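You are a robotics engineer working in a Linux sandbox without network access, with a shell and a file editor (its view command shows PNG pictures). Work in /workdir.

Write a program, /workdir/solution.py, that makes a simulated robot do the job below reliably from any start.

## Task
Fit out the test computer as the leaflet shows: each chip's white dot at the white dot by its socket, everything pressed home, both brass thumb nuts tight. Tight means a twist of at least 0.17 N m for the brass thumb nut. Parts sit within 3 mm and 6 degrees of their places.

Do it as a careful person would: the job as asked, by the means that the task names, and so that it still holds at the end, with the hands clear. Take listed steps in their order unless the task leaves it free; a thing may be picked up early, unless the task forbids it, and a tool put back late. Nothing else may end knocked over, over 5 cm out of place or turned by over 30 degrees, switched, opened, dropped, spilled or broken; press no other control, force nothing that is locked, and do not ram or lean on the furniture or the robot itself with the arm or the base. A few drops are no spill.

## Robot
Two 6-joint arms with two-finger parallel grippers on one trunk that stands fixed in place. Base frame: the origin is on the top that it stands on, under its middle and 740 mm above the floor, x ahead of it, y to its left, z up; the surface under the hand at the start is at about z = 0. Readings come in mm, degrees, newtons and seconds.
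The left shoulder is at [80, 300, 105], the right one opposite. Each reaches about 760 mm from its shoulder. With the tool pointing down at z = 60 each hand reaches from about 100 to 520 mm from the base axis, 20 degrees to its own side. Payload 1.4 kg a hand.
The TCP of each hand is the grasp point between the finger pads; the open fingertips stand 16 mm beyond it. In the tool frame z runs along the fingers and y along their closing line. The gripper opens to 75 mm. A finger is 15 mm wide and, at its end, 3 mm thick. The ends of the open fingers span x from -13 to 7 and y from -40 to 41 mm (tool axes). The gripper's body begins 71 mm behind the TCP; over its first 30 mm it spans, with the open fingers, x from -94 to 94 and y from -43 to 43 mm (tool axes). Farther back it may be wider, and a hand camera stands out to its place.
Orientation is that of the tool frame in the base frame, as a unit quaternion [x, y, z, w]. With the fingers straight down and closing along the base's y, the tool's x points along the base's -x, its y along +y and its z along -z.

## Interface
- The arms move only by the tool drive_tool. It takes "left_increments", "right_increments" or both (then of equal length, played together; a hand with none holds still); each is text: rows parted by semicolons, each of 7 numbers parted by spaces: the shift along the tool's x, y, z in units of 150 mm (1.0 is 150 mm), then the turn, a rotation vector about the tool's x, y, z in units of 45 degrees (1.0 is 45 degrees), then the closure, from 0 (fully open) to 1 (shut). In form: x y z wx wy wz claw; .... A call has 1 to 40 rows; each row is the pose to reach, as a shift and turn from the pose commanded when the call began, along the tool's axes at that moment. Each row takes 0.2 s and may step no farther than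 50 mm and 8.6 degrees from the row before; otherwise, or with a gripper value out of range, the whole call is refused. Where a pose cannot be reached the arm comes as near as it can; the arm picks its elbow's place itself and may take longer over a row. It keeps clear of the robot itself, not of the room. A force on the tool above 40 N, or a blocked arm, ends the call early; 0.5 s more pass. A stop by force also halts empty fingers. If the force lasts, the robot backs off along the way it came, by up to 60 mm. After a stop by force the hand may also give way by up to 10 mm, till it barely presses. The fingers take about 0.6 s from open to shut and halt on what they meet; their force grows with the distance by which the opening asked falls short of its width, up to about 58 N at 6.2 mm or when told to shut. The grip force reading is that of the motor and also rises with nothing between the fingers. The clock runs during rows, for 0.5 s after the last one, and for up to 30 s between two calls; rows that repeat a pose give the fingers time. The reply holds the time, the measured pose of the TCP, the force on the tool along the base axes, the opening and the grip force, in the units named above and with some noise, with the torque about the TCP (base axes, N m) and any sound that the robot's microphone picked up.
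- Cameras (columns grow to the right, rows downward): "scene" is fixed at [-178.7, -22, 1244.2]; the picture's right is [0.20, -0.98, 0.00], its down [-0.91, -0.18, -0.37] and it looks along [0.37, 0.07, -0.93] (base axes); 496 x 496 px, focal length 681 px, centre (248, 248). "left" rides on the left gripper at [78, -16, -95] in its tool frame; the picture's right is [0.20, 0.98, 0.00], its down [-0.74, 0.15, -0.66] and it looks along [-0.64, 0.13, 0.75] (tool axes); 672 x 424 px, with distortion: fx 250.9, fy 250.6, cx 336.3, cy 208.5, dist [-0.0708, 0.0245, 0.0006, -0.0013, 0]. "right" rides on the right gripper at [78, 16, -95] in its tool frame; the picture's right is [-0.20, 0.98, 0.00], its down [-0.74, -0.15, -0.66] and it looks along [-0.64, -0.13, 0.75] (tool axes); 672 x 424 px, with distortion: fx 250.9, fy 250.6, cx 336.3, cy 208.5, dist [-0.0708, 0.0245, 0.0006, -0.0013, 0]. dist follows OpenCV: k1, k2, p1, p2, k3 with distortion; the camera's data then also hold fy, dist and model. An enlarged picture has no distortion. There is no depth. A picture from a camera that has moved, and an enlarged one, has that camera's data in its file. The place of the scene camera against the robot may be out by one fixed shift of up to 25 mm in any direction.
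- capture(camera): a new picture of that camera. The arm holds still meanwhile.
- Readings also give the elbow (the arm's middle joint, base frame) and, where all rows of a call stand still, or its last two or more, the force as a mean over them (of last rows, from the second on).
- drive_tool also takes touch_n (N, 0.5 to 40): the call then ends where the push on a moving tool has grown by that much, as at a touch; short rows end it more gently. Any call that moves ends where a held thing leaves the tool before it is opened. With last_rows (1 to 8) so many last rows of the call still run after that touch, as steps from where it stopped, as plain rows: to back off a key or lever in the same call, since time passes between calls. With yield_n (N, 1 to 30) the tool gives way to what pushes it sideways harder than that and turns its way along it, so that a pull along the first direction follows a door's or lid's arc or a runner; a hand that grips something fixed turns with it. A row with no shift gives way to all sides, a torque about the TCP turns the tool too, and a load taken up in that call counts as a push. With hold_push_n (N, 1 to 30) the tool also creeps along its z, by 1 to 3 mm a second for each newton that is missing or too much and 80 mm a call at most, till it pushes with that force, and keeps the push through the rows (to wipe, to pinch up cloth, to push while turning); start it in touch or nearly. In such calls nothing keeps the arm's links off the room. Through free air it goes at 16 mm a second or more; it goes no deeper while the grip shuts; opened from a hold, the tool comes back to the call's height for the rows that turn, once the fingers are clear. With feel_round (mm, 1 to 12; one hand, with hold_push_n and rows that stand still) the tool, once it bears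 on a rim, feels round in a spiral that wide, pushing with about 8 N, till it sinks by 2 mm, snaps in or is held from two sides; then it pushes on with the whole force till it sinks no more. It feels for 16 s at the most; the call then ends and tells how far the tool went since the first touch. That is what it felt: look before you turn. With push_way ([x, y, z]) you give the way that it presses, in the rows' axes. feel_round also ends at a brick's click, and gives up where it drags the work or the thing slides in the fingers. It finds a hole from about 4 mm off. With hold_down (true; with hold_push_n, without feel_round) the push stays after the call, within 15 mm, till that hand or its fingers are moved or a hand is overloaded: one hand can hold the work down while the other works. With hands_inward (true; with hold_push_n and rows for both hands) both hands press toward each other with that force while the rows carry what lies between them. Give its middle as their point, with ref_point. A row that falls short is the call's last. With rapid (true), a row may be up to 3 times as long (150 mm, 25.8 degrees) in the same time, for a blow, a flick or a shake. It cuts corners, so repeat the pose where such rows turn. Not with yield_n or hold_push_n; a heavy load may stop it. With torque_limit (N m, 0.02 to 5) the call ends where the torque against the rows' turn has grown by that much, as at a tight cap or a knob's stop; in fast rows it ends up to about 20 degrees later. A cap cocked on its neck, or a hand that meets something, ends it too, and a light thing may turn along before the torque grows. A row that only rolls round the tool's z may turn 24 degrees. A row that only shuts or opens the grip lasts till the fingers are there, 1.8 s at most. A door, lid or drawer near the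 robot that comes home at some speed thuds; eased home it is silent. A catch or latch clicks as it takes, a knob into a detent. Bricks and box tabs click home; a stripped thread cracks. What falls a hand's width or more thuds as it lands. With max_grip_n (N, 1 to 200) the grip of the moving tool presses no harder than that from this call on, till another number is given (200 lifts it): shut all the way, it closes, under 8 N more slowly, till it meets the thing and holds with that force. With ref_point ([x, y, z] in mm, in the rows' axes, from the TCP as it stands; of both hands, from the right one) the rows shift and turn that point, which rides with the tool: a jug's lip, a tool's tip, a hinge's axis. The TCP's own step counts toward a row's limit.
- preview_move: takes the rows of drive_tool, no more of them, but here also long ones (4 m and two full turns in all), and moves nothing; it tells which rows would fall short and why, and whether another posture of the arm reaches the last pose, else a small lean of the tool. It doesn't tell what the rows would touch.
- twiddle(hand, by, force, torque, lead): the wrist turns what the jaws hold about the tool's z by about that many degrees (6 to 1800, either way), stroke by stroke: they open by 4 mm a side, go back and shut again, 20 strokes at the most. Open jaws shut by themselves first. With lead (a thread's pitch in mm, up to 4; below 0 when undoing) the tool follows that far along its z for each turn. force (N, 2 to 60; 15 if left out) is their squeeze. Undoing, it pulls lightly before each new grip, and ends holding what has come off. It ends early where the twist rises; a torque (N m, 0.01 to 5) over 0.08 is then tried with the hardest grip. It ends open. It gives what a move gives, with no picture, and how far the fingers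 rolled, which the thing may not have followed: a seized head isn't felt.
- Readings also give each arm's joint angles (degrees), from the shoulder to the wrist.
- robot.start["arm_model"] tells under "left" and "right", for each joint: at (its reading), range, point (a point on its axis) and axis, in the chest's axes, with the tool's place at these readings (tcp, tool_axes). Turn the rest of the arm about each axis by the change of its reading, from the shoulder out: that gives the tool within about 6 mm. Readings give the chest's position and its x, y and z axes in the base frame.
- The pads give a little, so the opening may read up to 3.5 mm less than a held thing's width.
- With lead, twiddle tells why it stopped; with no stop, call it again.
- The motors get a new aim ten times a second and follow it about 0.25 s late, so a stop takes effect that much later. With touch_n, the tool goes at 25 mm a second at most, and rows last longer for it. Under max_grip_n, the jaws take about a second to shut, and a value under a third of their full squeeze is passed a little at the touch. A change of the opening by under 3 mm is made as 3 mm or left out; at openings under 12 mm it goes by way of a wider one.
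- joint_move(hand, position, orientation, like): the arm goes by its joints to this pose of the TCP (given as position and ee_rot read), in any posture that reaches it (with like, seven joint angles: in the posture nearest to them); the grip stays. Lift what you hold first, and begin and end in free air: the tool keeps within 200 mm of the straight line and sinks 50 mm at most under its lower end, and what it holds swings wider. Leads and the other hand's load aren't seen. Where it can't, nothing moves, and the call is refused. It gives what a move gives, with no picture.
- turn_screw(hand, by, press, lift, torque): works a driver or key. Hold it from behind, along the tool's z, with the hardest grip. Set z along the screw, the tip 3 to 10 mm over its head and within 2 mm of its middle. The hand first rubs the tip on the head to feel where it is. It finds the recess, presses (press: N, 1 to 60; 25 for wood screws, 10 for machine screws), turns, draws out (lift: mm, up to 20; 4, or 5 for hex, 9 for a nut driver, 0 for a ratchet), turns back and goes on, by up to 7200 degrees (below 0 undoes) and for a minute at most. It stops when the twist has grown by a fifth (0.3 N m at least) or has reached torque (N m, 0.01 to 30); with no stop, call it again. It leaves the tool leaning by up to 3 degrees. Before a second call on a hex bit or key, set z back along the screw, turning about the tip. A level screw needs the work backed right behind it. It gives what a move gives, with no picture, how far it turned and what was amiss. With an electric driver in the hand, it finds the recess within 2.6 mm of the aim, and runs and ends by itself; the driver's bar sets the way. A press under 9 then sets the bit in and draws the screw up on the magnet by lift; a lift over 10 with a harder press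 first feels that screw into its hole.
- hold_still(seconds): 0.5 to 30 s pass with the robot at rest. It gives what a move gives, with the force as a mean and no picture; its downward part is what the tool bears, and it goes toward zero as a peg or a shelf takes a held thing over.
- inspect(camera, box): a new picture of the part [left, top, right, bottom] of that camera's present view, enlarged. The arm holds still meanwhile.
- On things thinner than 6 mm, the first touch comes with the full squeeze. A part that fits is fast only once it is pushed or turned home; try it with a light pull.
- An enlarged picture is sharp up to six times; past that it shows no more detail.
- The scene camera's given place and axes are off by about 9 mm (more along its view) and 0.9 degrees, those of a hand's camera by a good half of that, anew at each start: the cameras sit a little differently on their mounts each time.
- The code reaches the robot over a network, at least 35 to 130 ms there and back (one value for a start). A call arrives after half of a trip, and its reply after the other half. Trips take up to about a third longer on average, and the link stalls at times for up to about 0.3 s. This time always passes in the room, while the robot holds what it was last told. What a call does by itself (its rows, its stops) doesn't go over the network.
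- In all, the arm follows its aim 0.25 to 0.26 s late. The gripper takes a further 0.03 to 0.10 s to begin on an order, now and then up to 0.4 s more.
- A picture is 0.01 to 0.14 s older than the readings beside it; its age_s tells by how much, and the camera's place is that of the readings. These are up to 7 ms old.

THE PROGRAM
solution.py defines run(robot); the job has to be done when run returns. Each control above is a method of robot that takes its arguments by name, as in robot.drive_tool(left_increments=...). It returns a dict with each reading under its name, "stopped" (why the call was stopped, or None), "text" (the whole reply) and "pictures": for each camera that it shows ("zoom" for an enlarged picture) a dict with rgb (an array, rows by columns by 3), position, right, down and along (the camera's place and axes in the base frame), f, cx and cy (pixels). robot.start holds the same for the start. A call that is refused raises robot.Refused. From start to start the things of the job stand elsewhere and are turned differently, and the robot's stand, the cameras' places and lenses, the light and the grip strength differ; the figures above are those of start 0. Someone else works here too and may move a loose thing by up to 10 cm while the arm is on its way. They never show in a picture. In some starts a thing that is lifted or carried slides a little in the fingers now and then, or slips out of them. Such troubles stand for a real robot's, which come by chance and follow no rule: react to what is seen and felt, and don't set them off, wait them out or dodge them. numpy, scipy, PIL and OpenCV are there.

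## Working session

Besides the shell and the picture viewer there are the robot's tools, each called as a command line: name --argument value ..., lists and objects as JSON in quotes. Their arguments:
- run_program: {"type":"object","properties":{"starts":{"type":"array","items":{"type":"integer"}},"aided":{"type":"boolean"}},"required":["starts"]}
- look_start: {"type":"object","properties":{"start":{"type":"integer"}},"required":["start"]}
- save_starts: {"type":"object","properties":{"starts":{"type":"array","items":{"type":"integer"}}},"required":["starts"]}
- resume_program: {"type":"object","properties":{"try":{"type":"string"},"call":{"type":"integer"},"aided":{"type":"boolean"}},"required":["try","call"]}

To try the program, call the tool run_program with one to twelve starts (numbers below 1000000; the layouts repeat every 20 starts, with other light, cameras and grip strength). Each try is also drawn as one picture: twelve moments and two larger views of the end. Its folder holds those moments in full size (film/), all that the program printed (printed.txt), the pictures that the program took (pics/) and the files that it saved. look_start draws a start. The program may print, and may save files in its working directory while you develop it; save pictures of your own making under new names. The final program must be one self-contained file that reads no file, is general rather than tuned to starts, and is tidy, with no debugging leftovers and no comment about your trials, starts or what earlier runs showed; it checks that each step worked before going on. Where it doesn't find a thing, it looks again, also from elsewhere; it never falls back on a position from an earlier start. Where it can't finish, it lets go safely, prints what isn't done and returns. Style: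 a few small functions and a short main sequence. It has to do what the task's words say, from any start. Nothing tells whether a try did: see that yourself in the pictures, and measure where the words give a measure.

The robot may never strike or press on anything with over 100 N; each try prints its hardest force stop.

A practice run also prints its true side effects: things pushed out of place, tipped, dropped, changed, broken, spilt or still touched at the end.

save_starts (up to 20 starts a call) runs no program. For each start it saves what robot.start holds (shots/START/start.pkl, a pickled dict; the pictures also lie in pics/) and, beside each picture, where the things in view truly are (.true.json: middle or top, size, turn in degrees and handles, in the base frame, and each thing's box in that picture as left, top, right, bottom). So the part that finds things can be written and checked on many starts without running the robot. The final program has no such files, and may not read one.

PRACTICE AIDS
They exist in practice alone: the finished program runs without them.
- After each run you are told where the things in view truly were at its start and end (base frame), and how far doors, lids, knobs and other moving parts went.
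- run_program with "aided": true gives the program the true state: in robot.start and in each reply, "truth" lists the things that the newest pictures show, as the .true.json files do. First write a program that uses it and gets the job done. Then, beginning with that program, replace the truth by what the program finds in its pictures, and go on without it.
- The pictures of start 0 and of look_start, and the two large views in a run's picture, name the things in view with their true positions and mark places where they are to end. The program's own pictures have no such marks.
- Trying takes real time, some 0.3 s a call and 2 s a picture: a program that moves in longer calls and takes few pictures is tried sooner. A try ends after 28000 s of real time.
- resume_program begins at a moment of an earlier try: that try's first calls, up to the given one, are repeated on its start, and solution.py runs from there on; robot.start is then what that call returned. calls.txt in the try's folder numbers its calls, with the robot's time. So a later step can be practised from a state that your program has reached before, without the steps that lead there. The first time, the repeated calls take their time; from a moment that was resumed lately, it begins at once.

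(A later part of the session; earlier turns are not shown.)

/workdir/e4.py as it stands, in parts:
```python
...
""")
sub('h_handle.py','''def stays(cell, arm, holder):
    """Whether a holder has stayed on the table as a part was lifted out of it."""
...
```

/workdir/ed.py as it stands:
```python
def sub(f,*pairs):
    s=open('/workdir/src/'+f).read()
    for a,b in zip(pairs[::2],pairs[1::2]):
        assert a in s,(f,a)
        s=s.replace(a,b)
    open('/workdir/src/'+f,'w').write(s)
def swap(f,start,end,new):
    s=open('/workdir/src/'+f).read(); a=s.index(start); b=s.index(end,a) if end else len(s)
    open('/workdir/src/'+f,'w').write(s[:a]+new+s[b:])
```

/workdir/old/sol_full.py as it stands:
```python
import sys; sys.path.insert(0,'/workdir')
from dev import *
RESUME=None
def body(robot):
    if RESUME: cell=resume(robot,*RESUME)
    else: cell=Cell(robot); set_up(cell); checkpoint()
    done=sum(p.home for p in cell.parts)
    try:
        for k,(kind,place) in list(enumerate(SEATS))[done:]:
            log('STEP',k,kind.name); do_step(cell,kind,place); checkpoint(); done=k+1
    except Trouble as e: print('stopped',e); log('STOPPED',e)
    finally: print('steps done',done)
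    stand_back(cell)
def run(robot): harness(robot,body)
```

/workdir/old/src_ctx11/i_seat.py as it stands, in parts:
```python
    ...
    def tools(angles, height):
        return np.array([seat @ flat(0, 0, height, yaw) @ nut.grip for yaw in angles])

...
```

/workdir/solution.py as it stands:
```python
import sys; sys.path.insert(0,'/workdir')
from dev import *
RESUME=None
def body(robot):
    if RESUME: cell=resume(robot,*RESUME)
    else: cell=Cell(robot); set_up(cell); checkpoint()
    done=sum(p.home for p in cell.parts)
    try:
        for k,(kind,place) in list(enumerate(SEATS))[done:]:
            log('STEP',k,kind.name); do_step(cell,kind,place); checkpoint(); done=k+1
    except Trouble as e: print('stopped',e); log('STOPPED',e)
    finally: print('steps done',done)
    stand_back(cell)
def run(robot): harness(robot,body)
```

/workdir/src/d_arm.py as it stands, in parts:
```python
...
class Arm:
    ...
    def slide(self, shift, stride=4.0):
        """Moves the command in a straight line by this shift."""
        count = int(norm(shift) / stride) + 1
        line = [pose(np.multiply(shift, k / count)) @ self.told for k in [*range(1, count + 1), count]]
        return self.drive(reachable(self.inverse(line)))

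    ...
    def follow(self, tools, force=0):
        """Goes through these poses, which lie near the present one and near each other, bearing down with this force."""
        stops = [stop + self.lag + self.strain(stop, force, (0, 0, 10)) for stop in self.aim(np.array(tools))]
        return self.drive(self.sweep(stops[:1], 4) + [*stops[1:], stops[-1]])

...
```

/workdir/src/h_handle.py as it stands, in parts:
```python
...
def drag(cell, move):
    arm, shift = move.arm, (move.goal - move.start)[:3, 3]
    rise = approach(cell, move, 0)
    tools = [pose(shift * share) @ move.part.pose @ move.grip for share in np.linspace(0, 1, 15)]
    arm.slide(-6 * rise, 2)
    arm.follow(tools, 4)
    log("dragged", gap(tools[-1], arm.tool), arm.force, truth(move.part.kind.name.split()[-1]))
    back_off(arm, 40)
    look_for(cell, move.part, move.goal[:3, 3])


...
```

```bash
cd /workdir && cat src/g_survey.py
```

```text
# ---------------------------------------------------------------- finding things

AREA = np.array([(u, v, 0) for u in range(-385, 386, 35) for v in range(-370, 191, 35)])
LOOKOUTS = np.array([(swing, *bend, pitch, yaw, roll) for swing, bend, pitch, yaw, roll in itertools.product(
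    range(-140, 141, 20), ((-20, 85), (-15, 120), (0, 90), (15, 90), (25, 60), (35, 60)), (35, 60, 83), (70, 90, 110), (-100, -50, 0, 50, 100))])


def fitted_as(part):
    return FUSE if part.kind is LYING_FUSE else part.kind


def missing(cell):
    """The holders and kinds of parts that are yet to be found."""
    wanted = Counter(kind for kind, _ in SEATS) - Counter(map(fitted_as, cell.parts))
    return [shape for shape in (TRAY, RACK) if all(holder.shape is not shape for holder in cell.holders)] + list(wanted.elements())


def in_view(arm, cameras, points):
    """For each camera pose and point, from 0 to 1: how well the point shows past the fingers."""
    offsets = points - cameras[:, None, :3, 3]
    x, y, z = np.moveaxis(offsets @ cameras[:, :3, :3], -1, 0)
    distance, (wide, high) = norm(offsets, axis=2), arm.lens.centre / arm.lens.f * 0.9
    shown = (abs(x) < wide * z) & (abs(y) < high * z) & ((y < -0.15 * z) | (abs(x) > 0.8 * z))
    return shown * np.clip((520 - distance) / 120, 0, 1) * np.clip(-offsets[..., 2] / distance / 0.2 - 2.8, 0, 1)


def resting(relief, part, eye):
    """The poses along the line of sight in which a part would rest on what is there, the nearest to this one first."""
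    ray = part.pose[:3, 3] - eye
    shifts = np.outer(np.arange(-25, 25, 0.25), ray / -ray[2])
    sunk = np.r_[False, relief.intrusion(carry(part.pose, part.kind.skin) + shifts[1:, None], 0) > 0.3, True]
    return [pose(shift) @ part.pose for shift in sorted(shifts[np.diff(sunk.astype(int)) > 0], key=norm)]


def alone(relief, part):
    """Whether a part lies on the table, with nothing beside it that it could lean on."""
    return part.pose[2, 3] < 1 and relief.intrusion(carry(raised(part.pose, -part.pose[2, 3]), part.kind.skin), 1) <= MARGINS[1] + 2


def admit(cell, part):
    """Adds a part to the known ones, if such a one is missing and there is room for it."""
    if fitted_as(part) in missing(cell) and all(within(part, other, (0.5, 0.5, -1)).mean() < 0.1 for other in cell.parts):
        log("FOUND", part.kind.name, "stock" if part.holder else "loose", gap(np.eye(4), inv(part.holder.pose) @ part.pose if part.holder else part.pose))
        cell.parts.append(part)


def middle_of(kind):
    return pose(kind.shape.bounds[0].mean(0))


def in_full_view(arm, picture, part):
    pixels = picture.pixels(carry(part.pose, part.kind.skin))
    return np.mean(picture.holds(pixels) & (cast(picture, pixels, arm.hand(picture))[2] < 0)) > 0.93


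def fit_holder(cell, arm, holder, doubt):
    picture = arm.look(corners_of(holder, 3 * doubt))
    found = fit(picture, [holder, Thing(COVER[holder.shape], holder.pose)], arm.hand(picture) + cell.things(holder),
                (doubt, doubt, 0.5, 0.3, 0.3, doubt * 0.6), tries=10, enough=0.8)
    return picture, found


def find_holder(cell, arm, holder, least):
    _, found = fit_holder(cell, arm, holder, 7)
    if found.score > least and found.count > 150:
        cell.shift(holder, found.motion)
        cell.holders.append(holder)


def find_stock(cell, arm, holder, least):
    """Looks for the missing parts in the places that this holder has for them."""
    picture, found = fit_holder(cell, arm, holder, 3)
    if found.score < 0.65 or found.count < 100:
        return
    picture.pose = cell.shift(holder, found.motion) @ inv(found.motion) @ picture.pose
    others, wanted = arm.hand(picture) + cell.things(), missing(cell)
    guesses = [Part(kind, holder.pose @ place, holder) for kind, place in STOCK[holder.shape] if kind in wanted]
    fits = [(fit(picture, [part], others, PLAY[holder.shape]), part) for part in guesses if in_full_view(arm, picture, part)]
    for found, part in sorted(fits, key=lambda pair: -pair[0].score):
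        part.pose = found.motion @ part.pose
        if found.score > least and found.count > 40 and right_colour(picture, part, arm.hand(picture) + cell.things()):
            log("score", part.kind.name, found.score, found.count)
            admit(cell, part)


def fit_loose(cell, arm, picture, part, guesses):
    """Gives the part the pose that fits best, from guesses with their doubt and its frame, either way round.
    Where they fit nearly as well, one that lies level goes first.

    Tells the score, and by how much the other way round falls short of it."""
    others, middle, ways = arm.hand(picture) + cell.things(part), middle_of(part.kind), []
    for turn in (0, 180) if part.kind in (LYING_FUSE, *CHIPS) else (0,):
        fits = []
        for guess, doubt, frame in guesses:
            guess = guess @ middle @ flat(0, 0, 0, turn) @ inv(middle)
            found = fit(picture, [Thing(part.shape, guess)], others, doubt, frame, 8, 0.85)
            fits.append((found.score * (found.count > 25), found.motion @ guess, 0.12 * (doubt[3] < 1)))
        ways.append(max(fits, key=lambda way: way[0] + way[2]))
    score, part.pose, _ = max(ways, key=lambda way: way[0] + way[2])
    log("score", part.kind.name, [round(way[0], 2) for way in ways], gap(np.eye(4), part.pose))
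    return score * right_colour(picture, part, others), abs(ways[0][0] - (ways[1][0] if ways[1:] else 0))


def find_loose(cell, arm, part, least):
    """Looks closely at a place where a part may lie: flat on the table, else on or against another thing."""
    picture, relief, middle = arm.look(corners_of(part, 15)), Relief(cell.things()), middle_of(part.kind)
    span, part.seen_from = 0.6 * np.ptp(part.kind.skin, axis=0).max() + 15, picture.pose[:3, 3]
    _, part.pose = next(spot(picture, part.shape, part.pose @ flat(*middle[:2, 3]), span, 0.7), (0, part.pose))
    if in_full_view(arm, picture, part):
        guesses = [(guess, (3, 3, 3, *[0.5 if alone(relief, Part(part.kind, guess)) else 12] * 2, 6), guess @ middle)
                   for guess in resting(relief, part, part.seen_from)[:3]]
        if fit_loose(cell, arm, picture, part, guesses)[0] > least - 0.2:
            part.pose = resting(relief, part, part.seen_from)[0]
            admit(cell, part)


def parallax(part, eyes):
    """The sine of the angle between the first line of sight to a part and those from these places."""
    first, rays = part.seen_from - part.pose[:3, 3], eyes - part.pose[:3, 3]
    return norm(np.cross(first, rays), axis=-1) / norm(first) / norm(rays, axis=-1)


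def confirm(cell, arm, part, least):
    """A second look at a loose part, from elsewhere, tells how far off along the first line of sight it lies."""
    picture, middle, relief = arm.look(corners_of(part, 15)), middle_of(part.kind), Relief(cell.things(part))
    if not in_full_view(arm, picture, part):
        return
    centre, level = (part.pose @ middle)[:3, 3], alone(relief, part)
    lying = resting(relief, Part(part.kind, flat(*centre, heading(part.pose[:, 0])) @ inv(middle)), part.seen_from)[0]
    frame = pose(centre, Rotation.align_vectors([part.seen_from - centre], [(0, 0, 1)])[0].as_rotvec(degrees=True))
    guesses = [(lying, (4, 4, 2, 0.5, 0.5, 4), lying @ middle)] + [(part.pose, (1.5, 1.5, 7, 8, 8, 8), frame)] * (not level)
    score, lead = fit_loose(cell, arm, picture, part, guesses)
    if score < least - 0.25:
        log("DROPPED", part.kind.name)
        cell.parts.remove(part)
        return
    rest = resting(relief, part, picture.pose[:3, 3])[0]
    if level or part.pose[2, 3] < 0 or abs(part.pose[2, 3] - rest[2, 3]) < (4.5 if part.pose[2, 2] > 0.999 else 2.5):
        part.pose = rest
    part.seen_from = None if lead > 0.1 else picture.pose[:3, 3]
    log("CONFIRMED", part.kind.name, level, gap(np.eye(4), part.pose))


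def candidates(cell, arm, picture, shape, turn):
    """Likely places on the table that no known thing accounts for."""
    screens = arm.hand(picture) + [Thing(ROOM, cell.board.pose), Thing(STANDS, np.eye(4))]
    for score, place in itertools.islice(spot(picture, shape, cell.board.pose @ flat(0, -90), 480, 2, turn), 30):
        middle = carry(place, shape.bounds[0].mean(0))
        near = norm(carry(cell.board.pose, AREA) - middle, axis=1).min() < 35 and norm(middle - picture.pose[:3, 3]) < 520
        _, paint, (seen,) = cast(picture, picture.pixels(middle[None]), screens + cell.things())
        on_top = seen >= len(screens) and score > 0.3 and likeness(np.log(paint[0, :3] + DARK), shape.paints[0]) < 0.3
        if score > 0.15 and near and (seen < 0 or on_top):
            log("candidate", score, middle, seen)
            yield place


def unsure(cell):
    return [part for part in cell.parts if part.seen_from is not None]


def lacking(cell):
    """The known holders that may hold a missing part."""
    return [holder for holder in cell.holders if any(kind in missing(cell) for kind, _ in STOCK[holder.shape])]


def relocate_board(cell, arm, picture):
    """Looks for the board in this picture, round where it was. Tells whether it is found."""
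    score, place = find_board(picture, arm.hand(picture), cell.board.pose[:2, 3], 220, (4, 4, 2, 0.6, 0.6, 4))
    if score > 0.45:
        cell.shift(cell.board, place @ inv(cell.board.pose))
    return score > 0.45


def search(cell, arm, least):
    """Looks for all that is missing in the present view; a fit has to have about the least score."""
    picture = arm.view([0, 0, *map(int, arm.lens.size)])
    found = fit(picture, [cell.board], arm.hand(picture) + cell.things(cell.board), (2, 2, 2, 0.7, 0.7, 0.7), picture.pose, 4)
    if found.score > 0.5 and found.count > 60:
        arm.drift, picture.pose = inv(found.motion) @ arm.drift, inv(found.motion) @ picture.pose
    elif found.score < 0.3 and found.count > 200:
        relocate_board(cell, arm, picture)
    for shape in (RACK, TRAY):
        for place in itertools.islice(candidates(cell, arm, picture, shape, 45), 3 * (shape in missing(cell))):
            if shape in missing(cell):
                find_holder(cell, arm, Thing(shape, place), least)
    for holder in cell.holders:
        shown = in_view(arm, picture.pose[None], carry(holder.pose, holder.shape.points[::20])).mean()
        if shown > 0.3:
            find_stock(cell, arm, holder, least)
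        if shown > 0.7:
            cell.searched.add(holder.shape)
    for part in unsure(cell):
        if in_view(arm, picture.pose[None], part.pose[None, :3, 3]) > 0.7 and parallax(part, picture.pose[:3, 3]) > 0.3:
            confirm(cell, arm, part, least)
    for part in cell.dropped:
        if fitted_as(part) in missing(cell) and in_view(arm, picture.pose[None], part.pose[None, :3, 3]) > 0.7:
            find_loose(cell, arm, Part(part.kind, part.pose), least)
    for kind in (BAR, SINK, NUT, FUSE, *CHIPS * (TRAY in cell.searched)):
        loose = LYING_FUSE if kind is FUSE else kind
        for place in itertools.islice(candidates(cell, arm, picture, loose.shape, 90), 3 * (kind in missing(cell))):
            if kind in missing(cell):
                find_loose(cell, arm, Part(loose, place), least)


def survey(cell, enough, around):
    """Looks over the table from one place after another, first around this point, till enough() holds."""
    points = carry(cell.board.pose, AREA)
    need = 0.1 + np.exp(-(norm(points - around, axis=1) / 250) ** 2)
    lookouts = list(itertools.product(cell.arms, LOOKOUTS))
    cameras = np.concatenate([arm.forward(LOOKOUTS) @ arm.mount for arm in cell.arms])
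    views, eyes, fresh = in_view(cell.arms[0], cameras, points), cameras[:, :3, 3], np.ones(len(cameras))
    for count in range(20):
        if enough() and not unsure(cell):
            return
        focus = sum(0.8 ** count * (norm(points - holder.pose[:3, 3], axis=1) < 100) for holder in lacking(cell))
        merit = views @ (need + focus) * (not enough())
        for part in unsure(cell):
            shown = in_view(cell.arms[0], cameras, corners_of(part, 15)).min(1) * np.clip(parallax(part, eyes) / 0.15 - 2, 0, 1)
            merit += shown * 2000 / norm(eyes - part.pose[:3, 3], axis=1)
        merit *= fresh * np.repeat((1, 0.7) if cell.active.side == "right" else (1, 0.4), len(LOOKOUTS))
        relief = cell.relief()
        best = next(k for k in np.argsort(-merit) if intrusion(lookouts[k][0], lookouts[k][1][None], relief, OPENING, wide=True)[0] == 0)
        arm, joints = lookouts[best]
        fresh *= 1 - np.exp(-(norm(eyes - eyes[best], axis=1) / 30) ** 2)
        cell.take_up(arm)
        if cell.try_travel(arm, joints):
            log("LOOKOUT", arm.side, joints)
            search(cell, arm, max(0.8 - 0.02 * count, 0.6))
            need *= 1 - 0.75 * views[best]


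def fallen(cell, part):
    """A part as it would lie, had it fallen straight down."""
    kind, spot_below = LYING_FUSE if part.kind is FUSE else part.kind, flat(*part.pose[:2, 3], 0, heading(part.pose[:, 0]))
    return Part(kind, raised(spot_below, Relief(cell.things()).intrusion(carry(spot_below, kind.skin), 0)))


def look_for(cell, gone, around):
    """Forgets where a thing was, with all that was in it, and finds whatever is missing."""
    cell.parts = [part for part in cell.parts if gone is None or gone not in (part, part.holder)]
    cell.holders = [holder for holder in cell.holders if holder is not gone]
    cell.dropped = [fallen(cell, gone)] if isinstance(gone, Part) and gone.arm and gone.kind not in (MEMORY, *CARDS) else []
    survey(cell, lambda: not missing(cell), around)
```

```bash
cd /workdir && cat lg.py; ls runs/076_start135 | grep -v cell_; grep -h "dragged" runs/07[3-6]_start*/log.txt | cut -c1-220 | head -40; grep -c "dragged" runs/07[3-6]_start*/log.txt | grep -v ":0"
```

```text
import sys,re,glob
run=glob.glob('/workdir/runs/'+sys.argv[1])[0]; a,b=int(sys.argv[2]),int(sys.argv[3]); skip=sys.argv[4].split(',') if len(sys.argv)>4 else []
for l in open(run+'/log.txt'):
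    w=l.split()
    if w and w[0].isdigit() and a<=int(w[0])<=b and not any(s in l for s in skip):
        l=re.sub(r'(\d\.\d\d)\d+',r'\1',re.sub(r'\s+',' ',' '.join([w[0]]+w[2:]))).replace('[ ','[').replace('. ',' ').replace('.]',']'); print(l[:200])
calls.txt
cell.pkl
drives.pkl
film
film.png
fits.pkl
log.txt
pics
printed.txt
seated.pkl
solution.py
 431    788 dragged [ 2.15 14.58  3.1   3.15 -0.5  -0.25] [-0.2  2.2  5.8] [([75.0, -94.0, 3.0], [0.0, 5.0], 143.0, 89), ([239.0, 56.0, 26.0], [17.0, 36.0], 90.0, 0)]
 297    548 dragged [-10.25   1.04  -0.7    0.82   1.94  -0.12] [-3.5  0.1  3.1] [([129.0, 319.0, 3.0], [0.0, 5.0], 87.0, 90), ([419.0, 183.0, 3.0], [0.0, 5.0], -69.0, 89)]
 314    585 dragged [-6.87  8.98 -0.03  1.62  1.68 -0.38] [-2.4  2.2  2.3] [([129.0, 319.0, 3.0], [0.0, 5.0], 87.0, 90), ([429.0, 166.0, 3.0], [0.0, 5.0], -83.0, 89)]
 330    619 dragged [-2.65  4.63  0.54  0.86  0.65 -0.31] [-3.9  1.1  2.4] [([160.0, 269.0, 3.0], [0.0, 5.0], 89.0, 90), ([430.0, 166.0, 3.0], [0.0, 5.0], -83.0, 90)]
 255    456 dragged [ 2.02  2.59 -1.88  0.27  0.13  0.3 ] [0.5 1.1 1.3] [([134.0, 691.0, 3.0], [0.0, 5.0], -45.0, 90), ([203.0, 485.0, 3.0], [0.0, 5.0], -168.0, 90)]
 268    507 dragged [-0.96  8.44  0.65  1.6   0.27 -0.34] [-0.6  2.2  2.6] [([-23.0, 412.0, 3.0], [0.0, 5.0], -52.0, 90), ([130.0, 179.0, 3.0], [0.0, 5.0], 88.0, 90)]
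 360    662 dragged [-3.83 -4.15  3.44 -0.88  1.28 -0.23] [-2.3 -1.6  5.1] [([39.0, 430.0, 3.0], [0.0, 5.0], -52.0, 90), ([189.0, 206.0, 26.0], [17.0, 36.0], 90.0, 0)]
 393    724 dragged [ 18.92 -16.85   4.08  -3.52  -4.74   0.32] [ 2.8 -2.7  5.2] [([41.0, 439.0, 4.0], [0.0, 8.0], -51.0, 90), ([189.0, 206.0, 26.0], [17.0, 36.0], 90.0, 0)]
 381    706 dragged [-13.54  -1.02 -10.28   0.31   3.37  -0.54] [-2.2 -1.1 -0.2] [([397.0, 259.0, 9.0], [6.0, 11.0], 136.0, 90), ([239.0, 56.0, 26.0], [17.0, 36.0], 90.0, 0)]
 399    742 dragged [-6.02  1.31 -7.8   0.49  1.75  0.05] [ 1.3 -0.8  0.5] [([401.0, 263.0, 9.0], [6.0, 11.0], 137.0, 90), ([239.0, 56.0, 26.0], [17.0, 36.0], 90.0, 0)]
 417    779 dragged [-9.3  -0.8  -8.77  0.02  2.56  0.2 ] [-3.7  0.2  0. ] [([403.0, 264.0, 9.0], [6.0, 11.0], 136.0, 90), ([239.0, 56.0, 26.0], [17.0, 36.0], 90.0, 0)]
 434    813 dragged [-9.16 -0.18 -8.81  0.28  2.6   0.13] [-1.9  0.5  0.7] [([405.0, 267.0, 9.0], [6.0, 11.0], 134.0, 90), ([239.0, 56.0, 26.0], [17.0, 36.0], 90.0, 0)]
 456    851 dragged [-9.43 -0.74 -9.37  0.37  2.55 -0.27] [-2.9  0.2 -0.2] [([412.0, 269.0, 9.0], [6.0, 11.0], 136.0, 90), ([239.0, 56.0, 26.0], [17.0, 36.0], 90.0, 0)]
 480    892 dragged [-8.73 -1.19 -7.98  0.23  2.52  0.06] [-1.9 -0.9 -1. ] [([416.0, 274.0, 9.0], [6.0, 11.0], 135.0, 90), ([239.0, 56.0, 26.0], [17.0, 36.0], 90.0, 0)]
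 501    931 dragged [-6.1   0.53 -9.64  0.5   1.68  0.14] [-2.4 -0.5 -0.2] [([421.0, 280.0, 9.0], [6.0, 11.0], 132.0, 90), ([239.0, 56.0, 26.0], [17.0, 36.0], 90.0, 0)]
 532    988 dragged [-8.52 -2.08 -8.07  0.03  2.66  0.03] [-2.9 -1.3  0.7] [([424.0, 287.0, 9.0], [6.0, 11.0], 129.0, 90), ([239.0, 56.0, 26.0], [17.0, 36.0], 90.0, 0)]
 324    572 dragged [-3.92 -2.01 -9.97 -1.38  1.29  0.09] [-2.6 -0.4 -0.8] [([474.0, 453.0, 3.0], [0.0, 5.0], 146.0, 90), ([420.0, 585.0, 9.0], [6.0, 11.0], 27.0, 90)]
 399    723 dragged [14.28  3.43  0.73  0.66 -2.18 -0.92] [2.9 1.6 3.4] [([239.0, 356.0, 26.0], [17.0, 36.0], -90.0, 0), ([366.0, 687.0, 3.0], [-2.0, 9.0], -26.0, 70)]
 428    807 dragged [-1.45  6.49  1.63  1.27  0.36  0.17] [0.  1.7 2.6] [([189.0, 306.0, 26.0], [17.0, 36.0], 90.0, 1), ([44.0, 614.0, 3.0], [-2.0, 9.0], -3.0, 70)]
 386    760 dragged [-4.3   6.97  0.69  1.38  0.95 -0.46] [-1.3  1.7  1.9] [([162.0, 218.0, 3.0], [0.0, 5.0], 177.0, 90), ([239.0, 56.0, 26.0], [17.0, 36.0], -90.0, 0)]
 262    472 dragged [-0.1   2.25 -2.04 -0.14  0.51  0.38] [1.2 1.6 0.8] [([134.0, 691.0, 3.0], [0.0, 5.0], -45.0, 90), ([204.0, 484.0, 3.0], [0.0, 5.0], -168.0, 90)]
 431    766 dragged [-7.5   2.35  2.18  0.51  0.91  0.58] [-3.  -2.3  2.6] [([189.0, 672.0, 3.0], [0.0, 5.0], -46.0, 90), ([239.0, 356.0, 26.0], [17.0, 36.0], 90.0, 0)]
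 649   1174 dragged [ 8.63  2.38 -7.46  1.55 -2.19  0.64] [-0.3 -1.3  0. ] [([139.0, 344.0, 6.0], [0.0, 13.0], 91.0, 0)]
 678   1240 dragged [ 4.75  0.19 -5.13  0.47 -1.65  0.39] [-1.4 -0.7 -0.7] [([140.0, 342.0, 6.0], [0.0, 13.0], 96.0, 0)]
 694   1272 dragged [ 3.79  0.08 -4.72  0.26 -1.61  0.43] [-0.5 -1.  -0.4] [([144.0, 348.0, 6.0], [0.0, 13.0], 94.0, 0)]
 711   1306 dragged [ 4.16 -0.37 -4.57  0.23 -1.33  0.1 ] [-0.9 -1.8  0. ] [([146.0, 351.0, 6.0], [0.0, 13.0], 94.0, 0)]
 729   1345 dragged [ 4.69 -0.65 -4.08  0.35 -1.39  0.22] [-0.3 -1.3  0.9] [([144.0, 360.0, 6.0], [0.0, 13.0], 93.0, 0)]
 757   1400 dragged [-1.88 -7.35 -0.72 -1.49  0.16  0.01] [-0.3 -2.4  2.1] [([145.0, 364.0, 7.0], [0.0, 15.0], 93.0, 2)]
runs/075_start106/log.txt:1
runs/075_start109/log.txt:3
runs/075_start110/log.txt:1
runs/075_start111/log.txt:3
runs/075_start112/log.txt:8
runs/075_start115/log.txt:1
runs/076_start118/log.txt:1
runs/076_start119/log.txt:1
runs/076_start120/log.txt:1
runs/076_start130/log.txt:2
runs/076_start135/log.txt:6
```

```bash
cd /workdir && python - <<'EOF'
from ed import *
sub('h_handle.py', """    arm.slide(-6 * rise, 2)
    arm.follow(tools, 4)
""", """    arm.slide(-6 * rise, 2)
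    arm.follow(tools[:1] * 4 + tools, 5)
""")
EOF
cp old/sol_full.py solution.py; python -c "import core; print('ok')"
```

```text
ok
```

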